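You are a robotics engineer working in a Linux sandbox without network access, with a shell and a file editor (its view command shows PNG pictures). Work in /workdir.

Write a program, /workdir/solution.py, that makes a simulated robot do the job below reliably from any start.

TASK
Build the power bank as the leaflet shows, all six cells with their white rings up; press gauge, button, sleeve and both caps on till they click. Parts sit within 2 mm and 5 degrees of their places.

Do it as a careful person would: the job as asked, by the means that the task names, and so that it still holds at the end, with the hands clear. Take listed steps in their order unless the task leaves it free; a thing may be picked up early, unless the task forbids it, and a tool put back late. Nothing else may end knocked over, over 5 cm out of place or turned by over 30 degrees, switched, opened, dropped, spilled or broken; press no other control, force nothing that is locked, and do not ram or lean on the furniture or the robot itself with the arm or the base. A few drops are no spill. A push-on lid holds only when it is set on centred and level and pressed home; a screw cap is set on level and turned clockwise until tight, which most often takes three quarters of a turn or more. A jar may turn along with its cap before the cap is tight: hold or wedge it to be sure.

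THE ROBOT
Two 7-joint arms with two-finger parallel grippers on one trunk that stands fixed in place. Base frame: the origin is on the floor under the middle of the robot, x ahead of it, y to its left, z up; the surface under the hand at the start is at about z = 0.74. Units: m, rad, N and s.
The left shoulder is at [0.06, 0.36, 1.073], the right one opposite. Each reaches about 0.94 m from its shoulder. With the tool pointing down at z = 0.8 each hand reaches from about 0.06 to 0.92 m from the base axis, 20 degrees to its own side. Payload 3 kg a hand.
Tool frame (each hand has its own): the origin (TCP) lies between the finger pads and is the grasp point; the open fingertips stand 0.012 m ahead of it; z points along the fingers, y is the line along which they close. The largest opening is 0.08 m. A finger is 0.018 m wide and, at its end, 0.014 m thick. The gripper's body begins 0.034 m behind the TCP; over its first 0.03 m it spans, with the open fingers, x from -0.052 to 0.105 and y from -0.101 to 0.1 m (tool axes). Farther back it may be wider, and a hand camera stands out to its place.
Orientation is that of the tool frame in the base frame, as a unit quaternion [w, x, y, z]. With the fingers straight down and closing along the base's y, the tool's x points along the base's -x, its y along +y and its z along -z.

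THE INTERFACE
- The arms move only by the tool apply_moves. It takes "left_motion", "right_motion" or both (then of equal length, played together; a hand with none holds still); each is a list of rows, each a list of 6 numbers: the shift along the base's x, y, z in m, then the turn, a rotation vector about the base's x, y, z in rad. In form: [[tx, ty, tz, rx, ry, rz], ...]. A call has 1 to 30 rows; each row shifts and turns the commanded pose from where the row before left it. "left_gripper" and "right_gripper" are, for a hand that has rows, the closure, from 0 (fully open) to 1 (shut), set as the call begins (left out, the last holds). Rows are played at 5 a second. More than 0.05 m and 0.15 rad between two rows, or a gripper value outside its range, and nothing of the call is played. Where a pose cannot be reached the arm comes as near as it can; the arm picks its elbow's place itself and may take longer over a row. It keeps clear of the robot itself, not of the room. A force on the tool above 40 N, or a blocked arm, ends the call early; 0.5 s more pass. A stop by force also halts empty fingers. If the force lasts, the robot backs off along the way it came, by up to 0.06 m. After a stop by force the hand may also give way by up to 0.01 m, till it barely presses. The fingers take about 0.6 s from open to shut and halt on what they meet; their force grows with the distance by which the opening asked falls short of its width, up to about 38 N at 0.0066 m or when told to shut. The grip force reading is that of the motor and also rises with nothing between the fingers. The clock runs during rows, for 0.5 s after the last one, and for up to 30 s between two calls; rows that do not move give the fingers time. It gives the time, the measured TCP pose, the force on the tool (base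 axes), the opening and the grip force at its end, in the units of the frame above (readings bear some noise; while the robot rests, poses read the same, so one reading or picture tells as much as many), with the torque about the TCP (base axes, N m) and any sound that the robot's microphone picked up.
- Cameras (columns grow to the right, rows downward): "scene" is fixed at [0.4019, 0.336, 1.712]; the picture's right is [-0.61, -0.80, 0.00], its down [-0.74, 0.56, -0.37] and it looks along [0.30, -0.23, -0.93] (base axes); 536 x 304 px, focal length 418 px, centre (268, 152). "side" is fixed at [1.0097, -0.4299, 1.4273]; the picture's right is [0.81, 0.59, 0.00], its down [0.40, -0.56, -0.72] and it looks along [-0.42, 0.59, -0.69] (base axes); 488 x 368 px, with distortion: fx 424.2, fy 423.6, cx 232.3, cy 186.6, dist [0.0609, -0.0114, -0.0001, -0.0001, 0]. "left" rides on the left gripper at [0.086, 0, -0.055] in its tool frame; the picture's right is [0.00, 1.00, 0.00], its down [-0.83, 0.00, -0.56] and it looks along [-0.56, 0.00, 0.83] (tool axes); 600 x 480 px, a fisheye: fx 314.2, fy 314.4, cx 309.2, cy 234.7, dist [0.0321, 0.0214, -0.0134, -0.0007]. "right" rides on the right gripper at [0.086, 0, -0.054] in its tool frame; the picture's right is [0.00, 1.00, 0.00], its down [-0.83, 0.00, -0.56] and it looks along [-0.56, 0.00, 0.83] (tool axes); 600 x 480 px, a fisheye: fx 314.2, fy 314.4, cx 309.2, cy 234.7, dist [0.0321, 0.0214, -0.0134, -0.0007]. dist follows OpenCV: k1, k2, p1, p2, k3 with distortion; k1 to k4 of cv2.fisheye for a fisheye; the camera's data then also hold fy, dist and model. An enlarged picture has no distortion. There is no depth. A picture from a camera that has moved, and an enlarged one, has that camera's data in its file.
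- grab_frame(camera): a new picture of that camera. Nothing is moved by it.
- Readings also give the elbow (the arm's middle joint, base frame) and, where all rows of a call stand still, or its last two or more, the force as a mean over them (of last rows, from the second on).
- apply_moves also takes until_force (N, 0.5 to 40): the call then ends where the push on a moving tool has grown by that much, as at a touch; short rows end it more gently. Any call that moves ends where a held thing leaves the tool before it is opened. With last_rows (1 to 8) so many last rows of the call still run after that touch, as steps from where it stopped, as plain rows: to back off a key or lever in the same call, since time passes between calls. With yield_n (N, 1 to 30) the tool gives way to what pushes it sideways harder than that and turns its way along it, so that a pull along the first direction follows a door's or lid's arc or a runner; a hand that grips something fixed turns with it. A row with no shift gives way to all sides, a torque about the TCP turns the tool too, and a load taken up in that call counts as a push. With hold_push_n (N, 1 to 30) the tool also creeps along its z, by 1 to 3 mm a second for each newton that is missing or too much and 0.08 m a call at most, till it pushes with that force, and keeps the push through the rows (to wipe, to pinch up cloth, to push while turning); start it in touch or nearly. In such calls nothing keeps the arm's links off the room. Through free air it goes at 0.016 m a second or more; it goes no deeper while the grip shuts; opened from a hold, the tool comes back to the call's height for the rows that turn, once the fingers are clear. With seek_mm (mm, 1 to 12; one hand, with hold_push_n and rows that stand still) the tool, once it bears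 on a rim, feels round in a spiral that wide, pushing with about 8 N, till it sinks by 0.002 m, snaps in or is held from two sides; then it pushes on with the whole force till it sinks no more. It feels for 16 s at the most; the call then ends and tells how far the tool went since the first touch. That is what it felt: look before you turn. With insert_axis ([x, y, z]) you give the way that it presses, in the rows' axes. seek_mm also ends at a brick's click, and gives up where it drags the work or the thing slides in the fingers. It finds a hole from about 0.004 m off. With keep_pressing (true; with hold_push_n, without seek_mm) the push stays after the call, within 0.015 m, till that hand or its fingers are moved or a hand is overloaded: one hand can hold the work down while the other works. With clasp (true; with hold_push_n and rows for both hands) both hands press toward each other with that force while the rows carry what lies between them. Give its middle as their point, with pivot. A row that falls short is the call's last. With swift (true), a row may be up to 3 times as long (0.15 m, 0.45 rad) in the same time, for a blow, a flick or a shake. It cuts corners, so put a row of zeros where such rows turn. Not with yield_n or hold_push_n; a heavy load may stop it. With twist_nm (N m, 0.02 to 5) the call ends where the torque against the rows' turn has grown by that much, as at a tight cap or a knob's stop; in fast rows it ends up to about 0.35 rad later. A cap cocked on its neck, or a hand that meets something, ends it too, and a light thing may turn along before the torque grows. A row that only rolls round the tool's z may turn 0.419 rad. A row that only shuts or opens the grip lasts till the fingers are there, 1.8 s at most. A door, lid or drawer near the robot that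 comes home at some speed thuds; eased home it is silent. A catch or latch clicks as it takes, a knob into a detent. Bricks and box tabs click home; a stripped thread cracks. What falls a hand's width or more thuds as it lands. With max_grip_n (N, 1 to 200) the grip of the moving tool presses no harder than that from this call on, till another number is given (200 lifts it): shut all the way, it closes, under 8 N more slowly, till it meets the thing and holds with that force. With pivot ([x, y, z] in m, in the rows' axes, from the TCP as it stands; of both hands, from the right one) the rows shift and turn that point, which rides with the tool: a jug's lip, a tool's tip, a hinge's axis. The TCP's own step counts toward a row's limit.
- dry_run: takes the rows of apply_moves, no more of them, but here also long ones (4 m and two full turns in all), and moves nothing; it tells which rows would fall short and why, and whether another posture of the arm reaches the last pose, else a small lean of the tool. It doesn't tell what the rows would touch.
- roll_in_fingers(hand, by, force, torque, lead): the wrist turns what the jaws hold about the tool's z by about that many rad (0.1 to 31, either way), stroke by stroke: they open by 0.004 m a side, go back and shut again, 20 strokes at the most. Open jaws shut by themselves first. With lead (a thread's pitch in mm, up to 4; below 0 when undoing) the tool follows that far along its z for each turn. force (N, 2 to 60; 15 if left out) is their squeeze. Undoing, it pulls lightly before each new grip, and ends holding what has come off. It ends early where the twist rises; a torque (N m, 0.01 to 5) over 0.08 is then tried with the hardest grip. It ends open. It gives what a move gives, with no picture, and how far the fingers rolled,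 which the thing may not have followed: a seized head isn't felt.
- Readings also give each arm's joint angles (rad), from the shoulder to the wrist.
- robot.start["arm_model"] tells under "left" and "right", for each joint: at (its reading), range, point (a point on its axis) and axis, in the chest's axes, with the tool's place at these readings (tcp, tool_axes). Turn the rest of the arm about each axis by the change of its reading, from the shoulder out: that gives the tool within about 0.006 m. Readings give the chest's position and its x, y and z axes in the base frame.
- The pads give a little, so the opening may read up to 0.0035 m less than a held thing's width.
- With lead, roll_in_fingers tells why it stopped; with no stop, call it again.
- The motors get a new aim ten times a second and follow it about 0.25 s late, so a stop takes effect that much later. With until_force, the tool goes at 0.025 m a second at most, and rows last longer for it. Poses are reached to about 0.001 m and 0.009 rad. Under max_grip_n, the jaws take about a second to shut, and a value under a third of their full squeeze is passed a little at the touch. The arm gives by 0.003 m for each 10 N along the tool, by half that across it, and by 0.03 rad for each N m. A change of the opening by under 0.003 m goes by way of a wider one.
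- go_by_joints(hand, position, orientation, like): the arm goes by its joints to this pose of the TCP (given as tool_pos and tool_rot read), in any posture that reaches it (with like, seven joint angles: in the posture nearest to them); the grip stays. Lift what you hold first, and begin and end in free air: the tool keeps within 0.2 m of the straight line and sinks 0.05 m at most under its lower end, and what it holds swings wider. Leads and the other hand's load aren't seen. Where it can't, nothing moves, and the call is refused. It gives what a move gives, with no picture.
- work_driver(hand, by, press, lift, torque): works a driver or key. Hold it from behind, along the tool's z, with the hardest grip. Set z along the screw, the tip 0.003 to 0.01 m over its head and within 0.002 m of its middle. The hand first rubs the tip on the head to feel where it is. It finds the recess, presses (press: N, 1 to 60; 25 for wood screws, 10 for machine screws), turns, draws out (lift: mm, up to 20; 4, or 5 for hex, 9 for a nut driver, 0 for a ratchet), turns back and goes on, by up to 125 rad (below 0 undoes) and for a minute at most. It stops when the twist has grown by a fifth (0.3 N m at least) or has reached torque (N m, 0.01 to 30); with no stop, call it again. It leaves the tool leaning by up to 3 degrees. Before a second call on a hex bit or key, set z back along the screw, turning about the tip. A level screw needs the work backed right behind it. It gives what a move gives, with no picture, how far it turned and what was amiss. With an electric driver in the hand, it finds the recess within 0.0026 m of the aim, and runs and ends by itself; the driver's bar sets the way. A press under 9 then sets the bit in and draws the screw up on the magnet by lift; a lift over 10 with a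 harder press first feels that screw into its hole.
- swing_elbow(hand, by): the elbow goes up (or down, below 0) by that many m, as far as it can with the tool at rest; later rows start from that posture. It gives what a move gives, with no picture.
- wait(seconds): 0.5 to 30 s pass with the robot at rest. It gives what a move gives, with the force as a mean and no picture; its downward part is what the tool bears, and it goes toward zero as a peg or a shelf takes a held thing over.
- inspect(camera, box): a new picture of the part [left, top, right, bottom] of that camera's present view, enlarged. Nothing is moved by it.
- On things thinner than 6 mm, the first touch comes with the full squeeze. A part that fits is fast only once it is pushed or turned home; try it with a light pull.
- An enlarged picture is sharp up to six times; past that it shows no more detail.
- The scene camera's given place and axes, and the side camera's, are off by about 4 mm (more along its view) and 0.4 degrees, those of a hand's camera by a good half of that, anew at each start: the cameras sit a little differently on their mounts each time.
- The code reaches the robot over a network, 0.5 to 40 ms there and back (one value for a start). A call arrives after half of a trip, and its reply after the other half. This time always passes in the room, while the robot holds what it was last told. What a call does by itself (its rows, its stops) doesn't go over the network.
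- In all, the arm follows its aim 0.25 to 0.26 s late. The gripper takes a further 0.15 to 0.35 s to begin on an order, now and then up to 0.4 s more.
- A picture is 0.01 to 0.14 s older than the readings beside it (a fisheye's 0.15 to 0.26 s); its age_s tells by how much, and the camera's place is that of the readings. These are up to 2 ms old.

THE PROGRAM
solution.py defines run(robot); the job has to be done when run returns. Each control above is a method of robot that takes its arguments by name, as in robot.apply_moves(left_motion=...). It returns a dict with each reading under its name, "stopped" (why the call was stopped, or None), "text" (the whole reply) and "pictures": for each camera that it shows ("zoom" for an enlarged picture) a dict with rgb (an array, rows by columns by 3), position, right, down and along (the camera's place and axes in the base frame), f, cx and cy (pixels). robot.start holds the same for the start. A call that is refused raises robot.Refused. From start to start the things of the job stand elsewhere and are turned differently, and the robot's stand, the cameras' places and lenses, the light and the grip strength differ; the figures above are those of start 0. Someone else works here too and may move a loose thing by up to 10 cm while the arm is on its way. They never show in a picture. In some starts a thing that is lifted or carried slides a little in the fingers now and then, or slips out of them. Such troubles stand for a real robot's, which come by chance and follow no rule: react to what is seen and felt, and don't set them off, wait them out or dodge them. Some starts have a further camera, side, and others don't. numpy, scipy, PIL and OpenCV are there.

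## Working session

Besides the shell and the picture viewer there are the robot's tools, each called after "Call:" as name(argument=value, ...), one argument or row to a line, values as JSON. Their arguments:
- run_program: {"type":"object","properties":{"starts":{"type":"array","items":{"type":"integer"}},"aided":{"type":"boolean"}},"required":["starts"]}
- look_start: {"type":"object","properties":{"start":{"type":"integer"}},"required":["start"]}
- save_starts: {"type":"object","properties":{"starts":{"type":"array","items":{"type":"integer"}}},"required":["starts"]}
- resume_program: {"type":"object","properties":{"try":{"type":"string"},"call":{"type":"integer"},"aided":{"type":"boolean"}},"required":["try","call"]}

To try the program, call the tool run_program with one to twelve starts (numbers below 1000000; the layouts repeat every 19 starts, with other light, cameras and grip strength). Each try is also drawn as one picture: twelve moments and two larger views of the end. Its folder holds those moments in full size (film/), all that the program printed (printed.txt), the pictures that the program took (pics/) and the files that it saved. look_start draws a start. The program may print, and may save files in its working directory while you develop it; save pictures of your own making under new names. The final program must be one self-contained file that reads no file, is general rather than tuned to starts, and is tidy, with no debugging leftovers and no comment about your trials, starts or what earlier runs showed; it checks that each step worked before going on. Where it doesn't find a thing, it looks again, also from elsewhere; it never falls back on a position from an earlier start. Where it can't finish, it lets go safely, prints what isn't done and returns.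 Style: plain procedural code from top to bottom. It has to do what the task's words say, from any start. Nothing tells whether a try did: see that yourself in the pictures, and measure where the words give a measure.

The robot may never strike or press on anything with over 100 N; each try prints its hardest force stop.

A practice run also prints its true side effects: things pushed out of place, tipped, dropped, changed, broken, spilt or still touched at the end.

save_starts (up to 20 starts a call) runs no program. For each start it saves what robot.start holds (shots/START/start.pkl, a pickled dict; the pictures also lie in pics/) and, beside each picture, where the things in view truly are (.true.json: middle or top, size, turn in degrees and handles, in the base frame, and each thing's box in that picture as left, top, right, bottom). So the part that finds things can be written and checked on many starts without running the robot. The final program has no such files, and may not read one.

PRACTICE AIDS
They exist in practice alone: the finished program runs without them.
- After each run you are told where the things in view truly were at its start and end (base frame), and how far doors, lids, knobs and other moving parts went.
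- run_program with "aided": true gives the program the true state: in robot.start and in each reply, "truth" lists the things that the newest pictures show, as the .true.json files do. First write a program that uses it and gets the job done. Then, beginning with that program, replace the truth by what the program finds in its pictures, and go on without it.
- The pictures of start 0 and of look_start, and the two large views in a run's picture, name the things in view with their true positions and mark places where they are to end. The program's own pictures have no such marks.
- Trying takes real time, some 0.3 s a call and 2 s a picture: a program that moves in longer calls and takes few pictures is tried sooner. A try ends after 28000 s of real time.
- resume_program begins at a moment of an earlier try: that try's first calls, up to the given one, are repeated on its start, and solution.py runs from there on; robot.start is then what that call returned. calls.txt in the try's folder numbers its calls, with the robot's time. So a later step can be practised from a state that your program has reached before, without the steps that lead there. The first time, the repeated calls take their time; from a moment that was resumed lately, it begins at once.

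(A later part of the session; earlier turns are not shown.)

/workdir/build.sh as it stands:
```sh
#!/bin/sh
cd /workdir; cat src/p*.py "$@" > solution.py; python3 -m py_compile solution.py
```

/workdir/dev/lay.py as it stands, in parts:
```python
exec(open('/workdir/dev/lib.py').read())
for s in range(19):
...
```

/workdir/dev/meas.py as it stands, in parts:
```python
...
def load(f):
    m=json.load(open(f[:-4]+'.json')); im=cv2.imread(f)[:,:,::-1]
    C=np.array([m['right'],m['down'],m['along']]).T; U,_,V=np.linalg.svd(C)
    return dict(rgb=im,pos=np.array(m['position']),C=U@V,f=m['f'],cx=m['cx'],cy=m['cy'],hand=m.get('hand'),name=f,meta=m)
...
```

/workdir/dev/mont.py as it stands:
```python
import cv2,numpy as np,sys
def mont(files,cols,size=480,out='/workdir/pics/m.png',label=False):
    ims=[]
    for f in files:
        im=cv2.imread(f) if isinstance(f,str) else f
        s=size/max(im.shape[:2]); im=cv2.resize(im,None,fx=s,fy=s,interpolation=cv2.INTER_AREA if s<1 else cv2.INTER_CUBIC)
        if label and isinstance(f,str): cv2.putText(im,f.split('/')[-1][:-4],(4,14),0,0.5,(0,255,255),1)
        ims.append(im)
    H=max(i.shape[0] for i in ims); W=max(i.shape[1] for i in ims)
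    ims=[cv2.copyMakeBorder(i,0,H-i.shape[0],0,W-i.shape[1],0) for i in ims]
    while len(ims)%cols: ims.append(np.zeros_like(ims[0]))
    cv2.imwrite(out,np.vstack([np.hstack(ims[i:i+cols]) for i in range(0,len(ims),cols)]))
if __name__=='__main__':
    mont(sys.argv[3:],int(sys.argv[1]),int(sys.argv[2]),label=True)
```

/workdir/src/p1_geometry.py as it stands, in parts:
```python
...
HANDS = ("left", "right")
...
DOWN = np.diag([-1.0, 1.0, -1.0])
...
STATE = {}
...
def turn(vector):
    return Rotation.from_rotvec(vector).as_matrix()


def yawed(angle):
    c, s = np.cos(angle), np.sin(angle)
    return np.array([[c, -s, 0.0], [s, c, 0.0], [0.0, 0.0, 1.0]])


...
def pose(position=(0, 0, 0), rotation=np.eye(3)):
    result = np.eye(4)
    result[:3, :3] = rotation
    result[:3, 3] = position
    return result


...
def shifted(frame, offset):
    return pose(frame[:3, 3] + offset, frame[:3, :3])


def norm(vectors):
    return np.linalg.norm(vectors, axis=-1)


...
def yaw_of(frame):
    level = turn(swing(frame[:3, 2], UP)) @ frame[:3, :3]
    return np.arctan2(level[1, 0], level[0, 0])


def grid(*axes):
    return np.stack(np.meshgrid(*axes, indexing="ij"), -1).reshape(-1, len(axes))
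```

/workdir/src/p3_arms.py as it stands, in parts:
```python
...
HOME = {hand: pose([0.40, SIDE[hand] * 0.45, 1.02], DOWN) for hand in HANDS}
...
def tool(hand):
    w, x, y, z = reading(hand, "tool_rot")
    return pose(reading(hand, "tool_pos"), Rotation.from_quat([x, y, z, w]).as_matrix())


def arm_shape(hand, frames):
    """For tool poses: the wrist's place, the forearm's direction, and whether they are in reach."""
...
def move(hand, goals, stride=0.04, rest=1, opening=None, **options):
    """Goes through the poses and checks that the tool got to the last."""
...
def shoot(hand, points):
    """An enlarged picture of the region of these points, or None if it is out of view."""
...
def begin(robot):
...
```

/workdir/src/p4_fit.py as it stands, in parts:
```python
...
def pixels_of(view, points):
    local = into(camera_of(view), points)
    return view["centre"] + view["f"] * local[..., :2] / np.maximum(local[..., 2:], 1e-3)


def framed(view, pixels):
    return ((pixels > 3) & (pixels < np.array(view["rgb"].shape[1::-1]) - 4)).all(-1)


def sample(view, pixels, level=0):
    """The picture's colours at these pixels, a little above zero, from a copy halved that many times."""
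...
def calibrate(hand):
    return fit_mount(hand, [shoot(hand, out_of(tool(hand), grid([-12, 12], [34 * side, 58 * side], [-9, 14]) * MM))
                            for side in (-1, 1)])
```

View /workdir/pics/m.png

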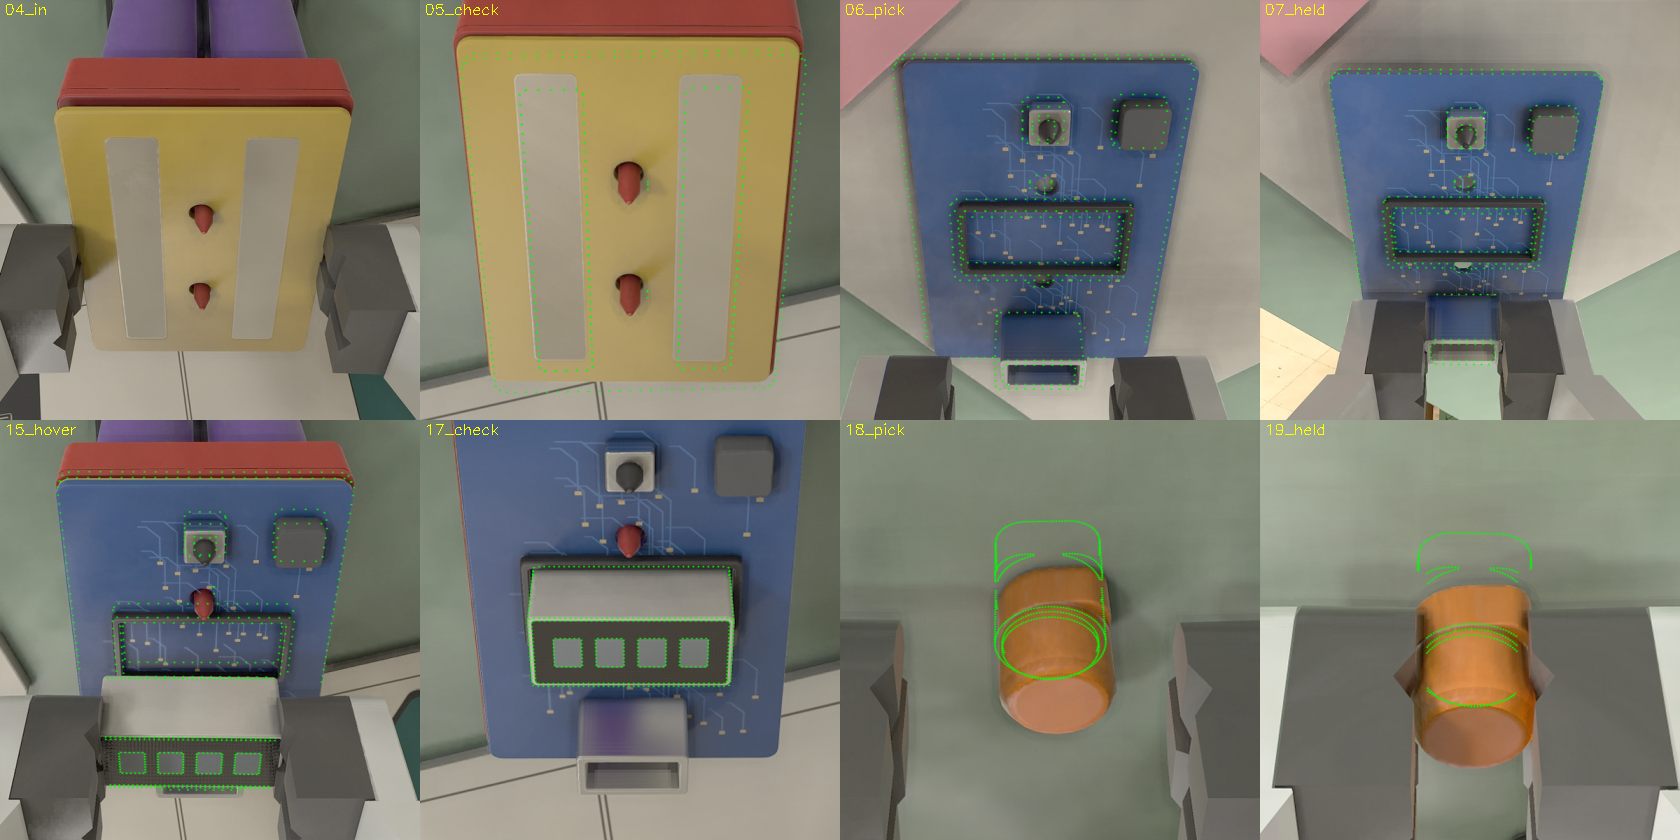

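```bash
cd /workdir; cat > dev/e13.py <<'EOF'
def station(hand,camera,yaw,lean=(0,0,0)):
    R=turn(lean)@yawed(yaw)@DOWN
    return pose(np.array(camera)-R@STATE['mount'][hand][:3,3],R)
class Spy:
    def __init__(s,r): s.r=r; s.start=r.start; s.truth=list(r.start.get('truth',[]))
    def __getattr__(s,n):
        def f(**k):
            r=getattr(s.r,n)(**k)
            for t in r.get('truth',[]) or []:
                if not any(t['name']==u['name'] and norm(np.array(t['centre'])-u['centre'])<.005 for u in s.truth): s.truth.append(t)
            return r
        return f
def run(robot):
    robot=Spy(robot); begin(robot); V=[]; t0=time.time()
    for h in HANDS: move(h,[HOME[h]],rest=2); calibrate(h)
    for h,cols in (('right',[-0.16]),('left',[0.08,0.32,0.56])):
        st=[(y,(0.76,y+0.10,1.055),-1.4) for y in cols]+[(y,(0.60,y,1.055),0) for y in cols[::-1]]+[(y,(0.75,y-0.10,1.055),1.25) for y in cols]
        for y,c,yaw in st:
            T=station(h,c,yaw)
            try: move(h,[T],rest=2)
            except Trouble as e: print(e,c,yaw,arm_shape(h,T)[2])
            for x in (0.635,0.865):
                V.append(shoot(h,grid([x-.125,x,x+.125],[y-.13,y,y+.13],[0.745])))
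        move(h,[shifted(tool(h),[0,0,1.0-tool(h)[2,3]]),HOME[h]])
    pickle.dump(dict(V=V,mount=STATE['mount'],given=STATE['given_mount'],truth=robot.truth),open('survey.pkl','wb'))
    print(time.time()-t0)
EOF
./build.sh dev/hooks.py dev/e13.py
```

```text
(no output)
```

Call:
run_program(
  starts=[8,9,10,11,12,14,15,16,17,18],
  aided=true,
)

```text
start 8: the program ran to its end; ended at 45 s after 44 calls; force stops 0; side effects: none; picture: runs/016_start8/film.png
truly, at the start (base frame, m): case foot middle [0.806, 0.15, 0.745], turned 109.0 degrees; green contact board middle [0.785, 0.255, 0.755], turned -90.0 degrees; grey cell spacer middle [0.737, 0.323, 0.751], turned -85.0 degrees; red cell spacer middle [0.79, 0.519, 0.748], turned 9.0 degrees; round cell middle [0.669, 0.435, 0.777], turned 19.0 degrees; round cell middle [0.721, 0.228, 0.777], turned 61.0 degrees; round cell middle [0.787, 0.399, 0.777], turned -69.0 degrees; round cell middle [0.696, 0.189, 0.772], turned -97.0 degrees; round cell middle [0.627, 0.51, 0.772], turned 19.0 degrees; round cell middle [0.574, 0.14, 0.772], turned -155.0 degrees; yellow contact board middle [0.622, 0.04, 0.755], turned -88.0 degrees; blue power board middle [0.64, 0.143, 0.746], turned -167.0 degrees; charge gauge middle [0.594, -0.213, 0.745], turned -62.0 degrees; orange button middle [0.584, 0.181, 0.745], turned 123.0 degrees; case sleeve middle [0.751, -0.214, 0.78], turned 75.0 degrees; top cap middle [0.701, -0.086, 0.749], turned -35.0 degrees
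truly, at the end (base frame, m): case foot middle [0.806, 0.15, 0.745], turned 109.0 degrees; green contact board middle [0.785, 0.255, 0.755], turned -90.0 degrees; grey cell spacer middle [0.737, 0.323, 0.751], turned -85.0 degrees; red cell spacer middle [0.79, 0.519, 0.748], turned 9.0 degrees; round cell middle [0.669, 0.435, 0.777], turned 19.0 degrees; round cell middle [0.721, 0.228, 0.777], turned 61.0 degrees; round cell middle [0.787, 0.399, 0.777], turned -69.0 degrees; round cell middle [0.696, 0.189, 0.772], turned -97.0 degrees; round cell middle [0.627, 0.51, 0.772], turned 19.0 degrees; round cell middle [0.574, 0.14, 0.772], turned -155.0 degrees; yellow contact board middle [0.622, 0.04, 0.755], turned -88.0 degrees; blue power board middle [0.64, 0.143, 0.746], turned -167.0 degrees; charge gauge middle [0.594, -0.213, 0.745], turned -62.0 degrees; orange button middle [0.584, 0.181, 0.745], turned 123.0 degrees; case sleeve middle [0.751, -0.214, 0.78], turned 75.0 degrees; top cap middle [0.701, -0.086, 0.749], turned -35.0 degrees
133.6014699935913

start 9: the program ran to its end; ended at 46 s after 44 calls; force stops 0; side effects: none; picture: runs/016_start9/film.png
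truly, at the start (base frame, m): case foot middle [0.78, 0.176, 0.745], turned -103.0 degrees; green contact board middle [0.79, 0.27, 0.755], turned -92.0 degrees; grey cell spacer middle [0.773, 0.327, 0.751], turned 86.0 degrees; red cell spacer middle [0.853, 0.431, 0.753], turned -152.0 degrees; round cell middle [0.673, 0.182, 0.772], turned 94.0 degrees; round cell middle [0.552, 0.349, 0.772], turned -22.0 degrees; round cell middle [0.779, 0.424, 0.777], turned 79.0 degrees; round cell middle [0.675, 0.134, 0.772], turned -129.0 degrees; round cell middle [0.713, 0.5, 0.772], turned 6.0 degrees; round cell middle [0.601, 0.186, 0.772], turned 75.0 degrees; yellow contact board middle [0.635, 0.045, 0.755], turned -90.0 degrees; blue power board middle [0.577, -0.163, 0.749], turned 50.0 degrees; charge gauge middle [0.884, -0.116, 0.745], turned 49.0 degrees; orange button middle [0.699, 0.001, 0.75], turned -45.0 degrees; case sleeve middle [0.734, -0.089, 0.785], turned -134.0 degrees; top cap middle [0.754, 0.069, 0.749], turned -2.0 degrees
truly, at the end (base frame, m): case foot middle [0.78, 0.176, 0.745], turned -103.0 degrees; green contact board middle [0.79, 0.27, 0.755], turned -92.0 degrees; grey cell spacer middle [0.773, 0.327, 0.751], turned 86.0 degrees; red cell spacer middle [0.853, 0.431, 0.753], turned -152.0 degrees; round cell middle [0.673, 0.182, 0.772], turned 94.0 degrees; round cell middle [0.552, 0.349, 0.772], turned -22.0 degrees; round cell middle [0.779, 0.424, 0.777], turned 79.0 degrees; round cell middle [0.675, 0.134, 0.772], turned -129.0 degrees; round cell middle [0.713, 0.5, 0.772], turned 6.0 degrees; round cell middle [0.601, 0.186, 0.772], turned 75.0 degrees; yellow contact board middle [0.635, 0.045, 0.755],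 turned -90.0 degrees; blue power board middle [0.577, -0.163, 0.749], turned 50.0 degrees; charge gauge middle [0.884, -0.116, 0.745], turned 49.0 degrees; orange button middle [0.699, 0.001, 0.75], turned -45.0 degrees; case sleeve middle [0.734, -0.089, 0.785], turned -134.0 degrees; top cap middle [0.754, 0.069, 0.749], turned -2.0 degrees
162.9103798866272

start 10: the program ran to its end; ended at 45 s after 44 calls; force stops 0; side effects: none; picture: runs/016_start10/film.png
truly, at the start (base frame, m): case foot middle [0.782, 0.205, 0.745], turned -18.0 degrees; green contact board middle [0.785, 0.305, 0.755], turned -90.0 degrees; grey cell spacer middle [0.823, 0.386, 0.751], turned -2.0 degrees; red cell spacer middle [0.688, 0.551, 0.748], turned -113.0 degrees; round cell middle [0.944, 0.486, 0.772], turned 178.0 degrees; round cell middle [0.622, 0.505, 0.772], turned -130.0 degrees; round cell middle [0.571, 0.52, 0.772], turned 135.0 degrees; round cell middle [0.627, 0.188, 0.772], turned 128.0 degrees; round cell middle [0.583, 0.428, 0.777], turned -19.0 degrees; round cell middle [0.642, 0.289, 0.777], turned 163.0 degrees; yellow contact board middle [0.635, 0.095, 0.755], turned -90.0 degrees; blue power board middle [0.604, -0.131, 0.749], turned -50.0 degrees; charge gauge middle [0.691, 0.198, 0.745], turned 81.0 degrees; orange button middle [0.648, -0.119, 0.745], turned 113.0 degrees; case sleeve middle [0.804, 0.062, 0.785], turned 50.0 degrees; top cap middle [0.73, -0.128, 0.746], turned 9.0 degrees
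truly, at the end (base frame, m): case foot middle [0.782, 0.205, 0.745], turned -18.0 degrees; green contact board middle [0.785, 0.305, 0.755], turned -90.0 degrees; grey cell spacer middle [0.823, 0.386, 0.751], turned -2.0 degrees; red cell spacer middle [0.688, 0.551, 0.748], turned -113.0 degrees; round cell middle [0.944, 0.486, 0.772], turned 178.0 degrees; round cell middle [0.622, 0.505, 0.772], turned -130.0 degrees; round cell middle [0.571, 0.52, 0.772], turned 135.0 degrees; round cell middle [0.627, 0.188, 0.772], turned 128.0 degrees; round cell middle [0.583, 0.428, 0.777], turned -19.0 degrees; round cell middle [0.642, 0.289, 0.777], turned 163.0 degrees; yellow contact board middle [0.635, 0.095, 0.755], turned -90.0 degrees; blue power board middle [0.604, -0.131, 0.749], turned -50.0 degrees; charge gauge middle [0.691, 0.198, 0.745], turned 81.0 degrees; orange button middle [0.648, -0.119, 0.745], turned 113.0 degrees; case sleeve middle [0.804, 0.062, 0.785], turned 50.0 degrees; top cap middle [0.73, -0.128, 0.746], turned 9.0 degrees
161.48468446731567

start 11: the program ran to its end; ended at 45 s after 44 calls; force stops 0; side effects: none; picture: runs/016_start11/film.png
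truly, at the start (base frame, m): case foot middle [0.71, 0.161, 0.745], turned 49.0 degrees; green contact board middle [0.784, 0.269, 0.755], turned -91.0 degrees; grey cell spacer middle [0.6, 0.465, 0.75], turned -29.0 degrees; red cell spacer middle [0.831, 0.426, 0.753], turned -112.0 degrees; round cell middle [0.693, 0.457, 0.777], turned 60.0 degrees; round cell middle [0.55, 0.297, 0.772], turned 177.0 degrees; round cell middle [0.646, 0.361, 0.777], turned -115.0 degrees; round cell middle [0.794, 0.52, 0.772], turned 87.0 degrees; round cell middle [0.678, 0.246, 0.777], turned -104.0 degrees; round cell middle [0.753, 0.368, 0.777], turned 118.0 degrees; yellow contact board middle [0.635, 0.045, 0.755], turned -90.0 degrees; blue power board middle [0.611, 0.199, 0.749], turned -148.0 degrees; charge gauge middle [0.753, -0.194, 0.745], turned -45.0 degrees; orange button middle [0.759, -0.135, 0.75], turned -108.0 degrees; case sleeve middle [0.756, -0.059, 0.785], turned -76.0 degrees; top cap middle [0.78, 0.04, 0.749], turned -90.0 degrees
truly, at the end (base frame, m): case foot middle [0.71, 0.161, 0.745], turned 49.0 degrees; green contact board middle [0.784, 0.269, 0.755], turned -91.0 degrees; grey cell spacer middle [0.6, 0.465, 0.75], turned -29.0 degrees; red cell spacer middle [0.831, 0.426, 0.753], turned -112.0 degrees; round cell middle [0.693, 0.457, 0.777], turned 60.0 degrees; round cell middle [0.55, 0.297, 0.772], turned 177.0 degrees; round cell middle [0.646, 0.361, 0.777], turned -115.0 degrees; round cell middle [0.794, 0.52, 0.772], turned 87.0 degrees; round cell middle [0.678, 0.246, 0.777], turned -104.0 degrees; round cell middle [0.753, 0.368, 0.777], turned 118.0 degrees; yellow contact board middle [0.635, 0.045, 0.755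], turned -90.0 degrees; blue power board middle [0.611, 0.199, 0.749], turned -148.0 degrees; charge gauge middle [0.753, -0.194, 0.745], turned -45.0 degrees; orange button middle [0.759, -0.135, 0.75], turned -108.0 degrees; case sleeve middle [0.756, -0.059, 0.785], turned -76.0 degrees; top cap middle [0.78, 0.04, 0.749], turned -90.0 degrees
165.93686652183533

start 12: the program ran to its end; ended at 45 s after 44 calls; force stops 0; side effects: none; picture: runs/016_start12/film.png
truly, at the start (base frame, m): case foot middle [0.778, 0.15, 0.745], turned -103.0 degrees; green contact board middle [0.785, 0.255, 0.755], turned -90.0 degrees; grey cell spacer middle [0.8, 0.504, 0.746], turned 82.0 degrees; red cell spacer middle [0.577, 0.466, 0.751], turned -35.0 degrees; round cell middle [0.647, 0.231, 0.777], turned 57.0 degrees; round cell middle [0.862, 0.45, 0.772], turned 7.0 degrees; round cell middle [0.851, 0.343, 0.772], turned 0.0 degrees; round cell middle [0.718, 0.241, 0.777], turned -139.0 degrees; round cell middle [0.554, 0.319, 0.772], turned 55.0 degrees; round cell middle [0.767, 0.311, 0.777], turned -149.0 degrees; yellow contact board middle [0.635, 0.045, 0.755], turned -90.0 degrees; blue power board middle [0.702, -0.04, 0.751], turned 139.0 degrees; charge gauge middle [0.784, -0.091, 0.75], turned -132.0 degrees; orange button middle [0.568, 0.037, 0.745], turned 38.0 degrees; case sleeve middle [0.609, 0.136, 0.78], turned -128.0 degrees; top cap middle [0.659, -0.207, 0.744], turned -51.0 degrees
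truly, at the end (base frame, m): case foot middle [0.778, 0.15, 0.745], turned -103.0 degrees; green contact board middle [0.785, 0.255, 0.755], turned -90.0 degrees; grey cell spacer middle [0.8, 0.504, 0.746], turned 82.0 degrees; red cell spacer middle [0.577, 0.466, 0.751], turned -35.0 degrees; round cell middle [0.647, 0.231, 0.777], turned 57.0 degrees; round cell middle [0.862, 0.45, 0.772], turned 7.0 degrees; round cell middle [0.851, 0.343, 0.772], turned 0.0 degrees; round cell middle [0.718, 0.241, 0.777], turned -139.0 degrees; round cell middle [0.554, 0.319, 0.772], turned 55.0 degrees; round cell middle [0.767, 0.311, 0.777], turned -149.0 degrees; yellow contact board middle [0.635, 0.045, 0.755], turned -90.0 degrees; blue power board middle [0.702, -0.04, 0.751], turned 139.0 degrees; charge gauge middle [0.784, -0.091, 0.75], turned -132.0 degrees; orange button middle [0.568, 0.037, 0.745], turned 38.0 degrees; case sleeve middle [0.609, 0.136, 0.78], turned -128.0 degrees; top cap middle [0.659, -0.207, 0.744], turned -51.0 degrees
159.04666757583618

start 14: the program ran to its end; ended at 46 s after 44 calls; force stops 0; side effects: none; picture: runs/016_start14/film.png
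truly, at the start (base frame, m): case foot middle [0.746, 0.221, 0.745], turned -86.0 degrees; green contact board middle [0.785, 0.305, 0.755], turned -90.0 degrees; grey cell spacer middle [0.605, 0.533, 0.748], turned -137.0 degrees; red cell spacer middle [0.578, 0.315, 0.753], turned -3.0 degrees; round cell middle [0.617, 0.18, 0.772], turned -168.0 degrees; round cell middle [0.695, 0.403, 0.777], turned 85.0 degrees; round cell middle [0.754, 0.526, 0.772], turned -15.0 degrees; round cell middle [0.806, 0.554, 0.772], turned -179.0 degrees; round cell middle [0.819, 0.408, 0.777], turned -49.0 degrees; round cell middle [0.822, 0.175, 0.772], turned -9.0 degrees; yellow contact board middle [0.635, 0.095, 0.755], turned -90.0 degrees; blue power board middle [0.808, -0.038, 0.758], turned -131.0 degrees; charge gauge middle [0.77, 0.145, 0.748], turned -87.0 degrees; case sleeve middle [0.803, 0.059, 0.785], turned 103.0 degrees; top cap middle [0.824, -0.124, 0.746], turned 66.0 degrees; dust cap middle [0.636, -0.09, 0.753], turned 66.0 degrees
truly, at the end (base frame, m): case foot middle [0.746, 0.221, 0.745], turned -86.0 degrees; green contact board middle [0.785, 0.305, 0.755], turned -90.0 degrees; grey cell spacer middle [0.605, 0.533, 0.748], turned -137.0 degrees; red cell spacer middle [0.578, 0.315, 0.753], turned -3.0 degrees; round cell middle [0.617, 0.18, 0.772], turned -168.0 degrees; round cell middle [0.695, 0.403, 0.777], turned 85.0 degrees; round cell middle [0.754, 0.526, 0.772], turned -15.0 degrees; round cell middle [0.806, 0.554, 0.772], turned -179.0 degrees; round cell middle [0.819, 0.408, 0.777], turned -49.0 degrees; round cell middle [0.822, 0.175, 0.772], turned -9.0 degrees; yellow contact board middle [0.635, 0.095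, 0.755], turned -90.0 degrees; blue power board middle [0.808, -0.038, 0.758], turned -131.0 degrees; charge gauge middle [0.77, 0.145, 0.748], turned -87.0 degrees; case sleeve middle [0.803, 0.059, 0.785], turned 103.0 degrees; top cap middle [0.824, -0.124, 0.746], turned 66.0 degrees; dust cap middle [0.636, -0.09, 0.753], turned 66.0 degrees
159.4447636604309

start 15: the program ran to its end; ended at 44 s after 44 calls; force stops 0; side effects: none; picture: runs/016_start15/film.png
truly, at the start (base frame, m): case foot middle [0.634, 0.142, 0.745], turned 11.0 degrees; green contact board middle [0.785, 0.255, 0.755], turned -90.0 degrees; grey cell spacer middle [0.734, 0.502, 0.746], turned -153.0 degrees; red cell spacer middle [0.834, 0.436, 0.753], turned 76.0 degrees; round cell middle [0.709, 0.184, 0.749], turned -148.0 degrees; round cell middle [0.57, 0.345, 0.772], turned 151.0 degrees; round cell middle [0.712, 0.391, 0.777], turned 92.0 degrees; round cell middle [0.902, 0.441, 0.772], turned 125.0 degrees; round cell middle [0.586, 0.225, 0.777], turned -96.0 degrees; round cell middle [0.78, 0.17, 0.772], turned -26.0 degrees; yellow contact board middle [0.635, 0.045, 0.755], turned -90.0 degrees; blue power board middle [0.672, 0.125, 0.754], turned -90.0 degrees; charge gauge middle [0.766, -0.178, 0.745], turned -141.0 degrees; orange button middle [0.689, -0.1, 0.75], turned 10.0 degrees; case sleeve middle [0.799, 0.075, 0.785], turned 179.0 degrees; top cap middle [0.677, -0.203, 0.744], turned -98.0 degrees
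truly, at the end (base frame, m): case foot middle [0.634, 0.142, 0.745], turned 11.0 degrees; green contact board middle [0.785, 0.255, 0.755], turned -90.0 degrees; grey cell spacer middle [0.734, 0.502, 0.746], turned -153.0 degrees; red cell spacer middle [0.834, 0.436, 0.753], turned 76.0 degrees; round cell middle [0.709, 0.184, 0.749], turned -148.0 degrees; round cell middle [0.57, 0.345, 0.772], turned 151.0 degrees; round cell middle [0.712, 0.391, 0.777], turned 92.0 degrees; round cell middle [0.902, 0.441, 0.772], turned 125.0 degrees; round cell middle [0.586, 0.225, 0.777], turned -96.0 degrees; round cell middle [0.78, 0.17, 0.772], turned -26.0 degrees; yellow contact board middle [0.635, 0.045, 0.755], turned -90.0 degrees; blue power board middle [0.672, 0.125, 0.754], turned -90.0 degrees; charge gauge middle [0.766, -0.178, 0.745], turned -141.0 degrees; orange button middle [0.689, -0.1, 0.75], turned 10.0 degrees; case sleeve middle [0.799, 0.075, 0.785], turned 179.0 degrees; top cap middle [0.677, -0.203, 0.744], turned -98.0 degrees
163.86387968063354

start 16: the program ran to its end; ended at 46 s after 44 calls; force stops 0; side effects: none; picture: runs/016_start16/film.png
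truly, at the start (base frame, m): case foot middle [0.803, 0.163, 0.745], turned 69.0 degrees; green contact board middle [0.785, 0.255, 0.755], turned -90.0 degrees; grey cell spacer middle [0.744, 0.508, 0.746], turned -170.0 degrees; red cell spacer middle [0.921, 0.437, 0.748], turned 150.0 degrees; round cell middle [0.71, 0.33, 0.777], turned -21.0 degrees; round cell middle [0.624, 0.362, 0.777], turned -29.0 degrees; round cell middle [0.873, 0.376, 0.749], turned 109.0 degrees; round cell middle [0.829, 0.31, 0.777], turned -16.0 degrees; round cell middle [0.727, 0.389, 0.777], turned 104.0 degrees; round cell middle [0.664, 0.237, 0.777], turned 146.0 degrees; yellow contact board middle [0.635, 0.045, 0.755], turned -90.0 degrees; blue power board middle [0.75, 0.068, 0.757], turned -88.0 degrees; charge gauge middle [0.722, -0.199, 0.745], turned 87.0 degrees; orange button middle [0.562, 0.028, 0.745], turned 146.0 degrees; case sleeve middle [0.666, 0.159, 0.78], turned 80.0 degrees; top cap middle [0.739, 0.025, 0.749], turned -144.0 degrees
truly, at the end (base frame, m): case foot middle [0.803, 0.163, 0.745], turned 69.0 degrees; green contact board middle [0.785, 0.255, 0.755], turned -90.0 degrees; grey cell spacer middle [0.744, 0.508, 0.746], turned -170.0 degrees; red cell spacer middle [0.921, 0.437, 0.748], turned 150.0 degrees; round cell middle [0.71, 0.33, 0.777], turned -21.0 degrees; round cell middle [0.624, 0.362, 0.777], turned -29.0 degrees; round cell middle [0.873, 0.376, 0.749], turned 109.0 degrees; round cell middle [0.829, 0.31, 0.777], turned -16.0 degrees; round cell middle [0.727, 0.389, 0.777], turned 104.0 degrees; round cell middle [0.664, 0.237, 0.777], turned 146.0 degrees; yellow contact board middle [0.635, 0.045,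 0.755], turned -90.0 degrees; blue power board middle [0.75, 0.068, 0.757], turned -88.0 degrees; charge gauge middle [0.722, -0.199, 0.745], turned 87.0 degrees; orange button middle [0.562, 0.028, 0.745], turned 146.0 degrees; case sleeve middle [0.666, 0.159, 0.78], turned 80.0 degrees; top cap middle [0.739, 0.025, 0.749], turned -144.0 degrees
169.63402318954468

start 17: the program ran to its end; ended at 45 s after 44 calls; force stops 0; side effects: none; picture: runs/016_start17/film.png
truly, at the start (base frame, m): case foot middle [0.731, 0.241, 0.745], turned -91.0 degrees; green contact board middle [0.797, 0.379, 0.755], turned -87.0 degrees; grey cell spacer middle [0.746, 0.549, 0.751], turned 137.0 degrees; red cell spacer middle [0.596, 0.576, 0.751], turned -87.0 degrees; round cell middle [0.666, 0.271, 0.772], turned 4.0 degrees; round cell middle [0.718, 0.338, 0.777], turned -168.0 degrees; round cell middle [0.601, 0.231, 0.772], turned -25.0 degrees; round cell middle [0.654, 0.351, 0.777], turned 108.0 degrees; round cell middle [0.673, 0.621, 0.772], turned -89.0 degrees; round cell middle [0.772, 0.304, 0.772], turned 2.0 degrees; yellow contact board middle [0.635, 0.145, 0.755], turned -90.0 degrees; blue power board middle [0.648, 0.12, 0.761], turned 147.0 degrees; charge gauge middle [0.813, 0.292, 0.745], turned 128.0 degrees; orange button middle [0.669, 0.236, 0.745], turned 127.0 degrees; case sleeve middle [0.593, -0.102, 0.78], turned 139.0 degrees; top cap middle [0.778, -0.104, 0.744], turned -90.0 degrees
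truly, at the end (base frame, m): case foot middle [0.731, 0.241, 0.745], turned -91.0 degrees; green contact board middle [0.797, 0.379, 0.755], turned -87.0 degrees; grey cell spacer middle [0.746, 0.549, 0.751], turned 137.0 degrees; red cell spacer middle [0.596, 0.576, 0.751], turned -87.0 degrees; round cell middle [0.666, 0.271, 0.772], turned 4.0 degrees; round cell middle [0.718, 0.338, 0.777], turned -168.0 degrees; round cell middle [0.601, 0.231, 0.772], turned -25.0 degrees; round cell middle [0.654, 0.351, 0.777], turned 108.0 degrees; round cell middle [0.673, 0.621, 0.772], turned -89.0 degrees; round cell middle [0.772, 0.304, 0.772], turned 2.0 degrees; yellow contact board middle [0.635, 0.145, 0.755], turned -90.0 degrees; blue power board middle [0.648, 0.12, 0.761], turned 147.0 degrees; charge gauge middle [0.813, 0.292, 0.745], turned 128.0 degrees; orange button middle [0.669, 0.236, 0.745], turned 127.0 degrees; case sleeve middle [0.593, -0.102, 0.78], turned 139.0 degrees; top cap middle [0.778, -0.104, 0.744], turned -90.0 degrees
133.8214087486267

start 18: the program crashed; ended at 18 s after 16 calls; force stops 0; side effects: none; picture: runs/016_start18/film.png
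truly, at the start (base frame, m): case foot middle [0.773, 0.153, 0.745], turned -111.0 degrees; green contact board middle [0.785, 0.255, 0.755], turned -90.0 degrees; grey cell spacer middle [0.743, 0.33, 0.751], turned -24.0 degrees; red cell spacer middle [0.826, 0.44, 0.753], turned -108.0 degrees; round cell middle [0.562, 0.258, 0.772], turned 128.0 degrees; round cell middle [0.62, 0.133, 0.772], turned -61.0 degrees; round cell middle [0.716, 0.483, 0.772], turned -161.0 degrees; round cell middle [0.635, 0.222, 0.777], turned -122.0 degrees; round cell middle [0.643, 0.263, 0.777], turned -5.0 degrees; round cell middle [0.703, 0.43, 0.777], turned 36.0 degrees; yellow contact board middle [0.647, 0.039, 0.755], turned -93.0 degrees; blue power board middle [0.624, -0.093, 0.751], turned 136.0 degrees; charge gauge middle [0.555, 0.016, 0.745], turned -175.0 degrees; orange button middle [0.686, 0.138, 0.745], turned -93.0 degrees; case sleeve middle [0.75, -0.162, 0.785], turned -179.0 degrees; top cap middle [0.736, 0.002, 0.749], turned -129.0 degrees
truly, at the end (base frame, m): case foot middle [0.773, 0.153, 0.745], turned -111.0 degrees; green contact board middle [0.785, 0.255, 0.755], turned -90.0 degrees; grey cell spacer middle [0.743, 0.33, 0.751], turned -24.0 degrees; red cell spacer middle [0.826, 0.44, 0.753], turned -108.0 degrees; round cell middle [0.562, 0.258, 0.772], turned 128.0 degrees; round cell middle [0.62, 0.133, 0.772], turned -61.0 degrees; round cell middle [0.716, 0.483, 0.772], turned -161.0 degrees; round cell middle [0.635, 0.222, 0.777], turned -122.0 degrees; round cell middle [0.643, 0.263, 0.777], turned -5.0 degrees; round cell middle [0.703, 0.43, 0.777], turned 36.0 degrees; yellow contact board middle [0.647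, 0.039, 0.755], turned -93.0 degrees; blue power board middle [0.624, -0.093, 0.751], turned 136.0 degrees; charge gauge middle [0.555, 0.016, 0.745], turned -175.0 degrees; orange button middle [0.686, 0.138, 0.745], turned -93.0 degrees; case sleeve middle [0.75, -0.162, 0.785], turned -179.0 degrees; top cap middle [0.736, 0.002, 0.749], turned -129.0 degrees
Traceback (most recent call last):
  File "solution.py", line 653, in run
    move(h,[shifted(tool(h),[0,0,1.0-tool(h)[2,3]]),HOME[h]])
    ~~~~^^^^^^^^^^^^^^^^^^^^^^^^^^^^^^^^^^^^^^^^^^^^^^^^^^^^^
  File "solution.py", line 389, in move
    raise Trouble(f"the {hand} arm fell short")
<run_path>.Trouble: the right arm fell short
```

```bash
cd /workdir; cat >> dev/lib.py <<'EOF'
def survey_of(s):
    f=sorted(glob.glob('/workdir/runs/*_start%d/survey.pkl'%s)); f=[x for x in f if '/010_' not in x][-1]
    d=pickle.load(open(f,'rb')); STATE.update(mount={h:d['mount'][h].copy() for h in HANDS},given_mount=d.get('given',d['mount']))
    return [v for v in d['V'] if not v.get('cal')],d['truth']
EOF
cat > dev/o1.py <<'EOF'
exec(open('/workdir/dev/lib.py').read())
ims=[]
for s in map(int,sys.argv[1:]):
    V,T=survey_of(s)
    P=grid(np.arange(.98,.51,-.001),np.arange(.66,-.26,-.001),[.748]); shp=(470,920)
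    acc=np.zeros((len(P),3)); n=np.zeros(len(P))
    for v in V:
        if abs(yaw_of(v['tool']@pose((0,0,0),DOWN)))>.5: continue
        px=pixels_of(v,P); ok=framed(v,px)&(n==0); c=sample(v,px.reshape(-1,shp[1],2)).reshape(-1,3); acc[ok]+=c[ok]; n[ok]+=1
    im=(255*np.clip((acc/np.maximum(n,1)[:,None]-10)/255,0,1)**.8).astype(np.uint8).reshape(-1,shp[1],3)[:470,:,::-1].copy()
    cv2.putText(im,str(s),(10,30),0,1,(0,255,255),2); ims.append(im)
while len(ims)%2: ims.append(ims[0]*0)
cv2.imwrite('pics/m.png',np.vstack([np.hstack(ims[i:i+2]) for i in range(0,len(ims),2)]))
EOF
python3 dev/o1.py 8 9 10 11 12 14 15 16
```

```text
(no output)
```

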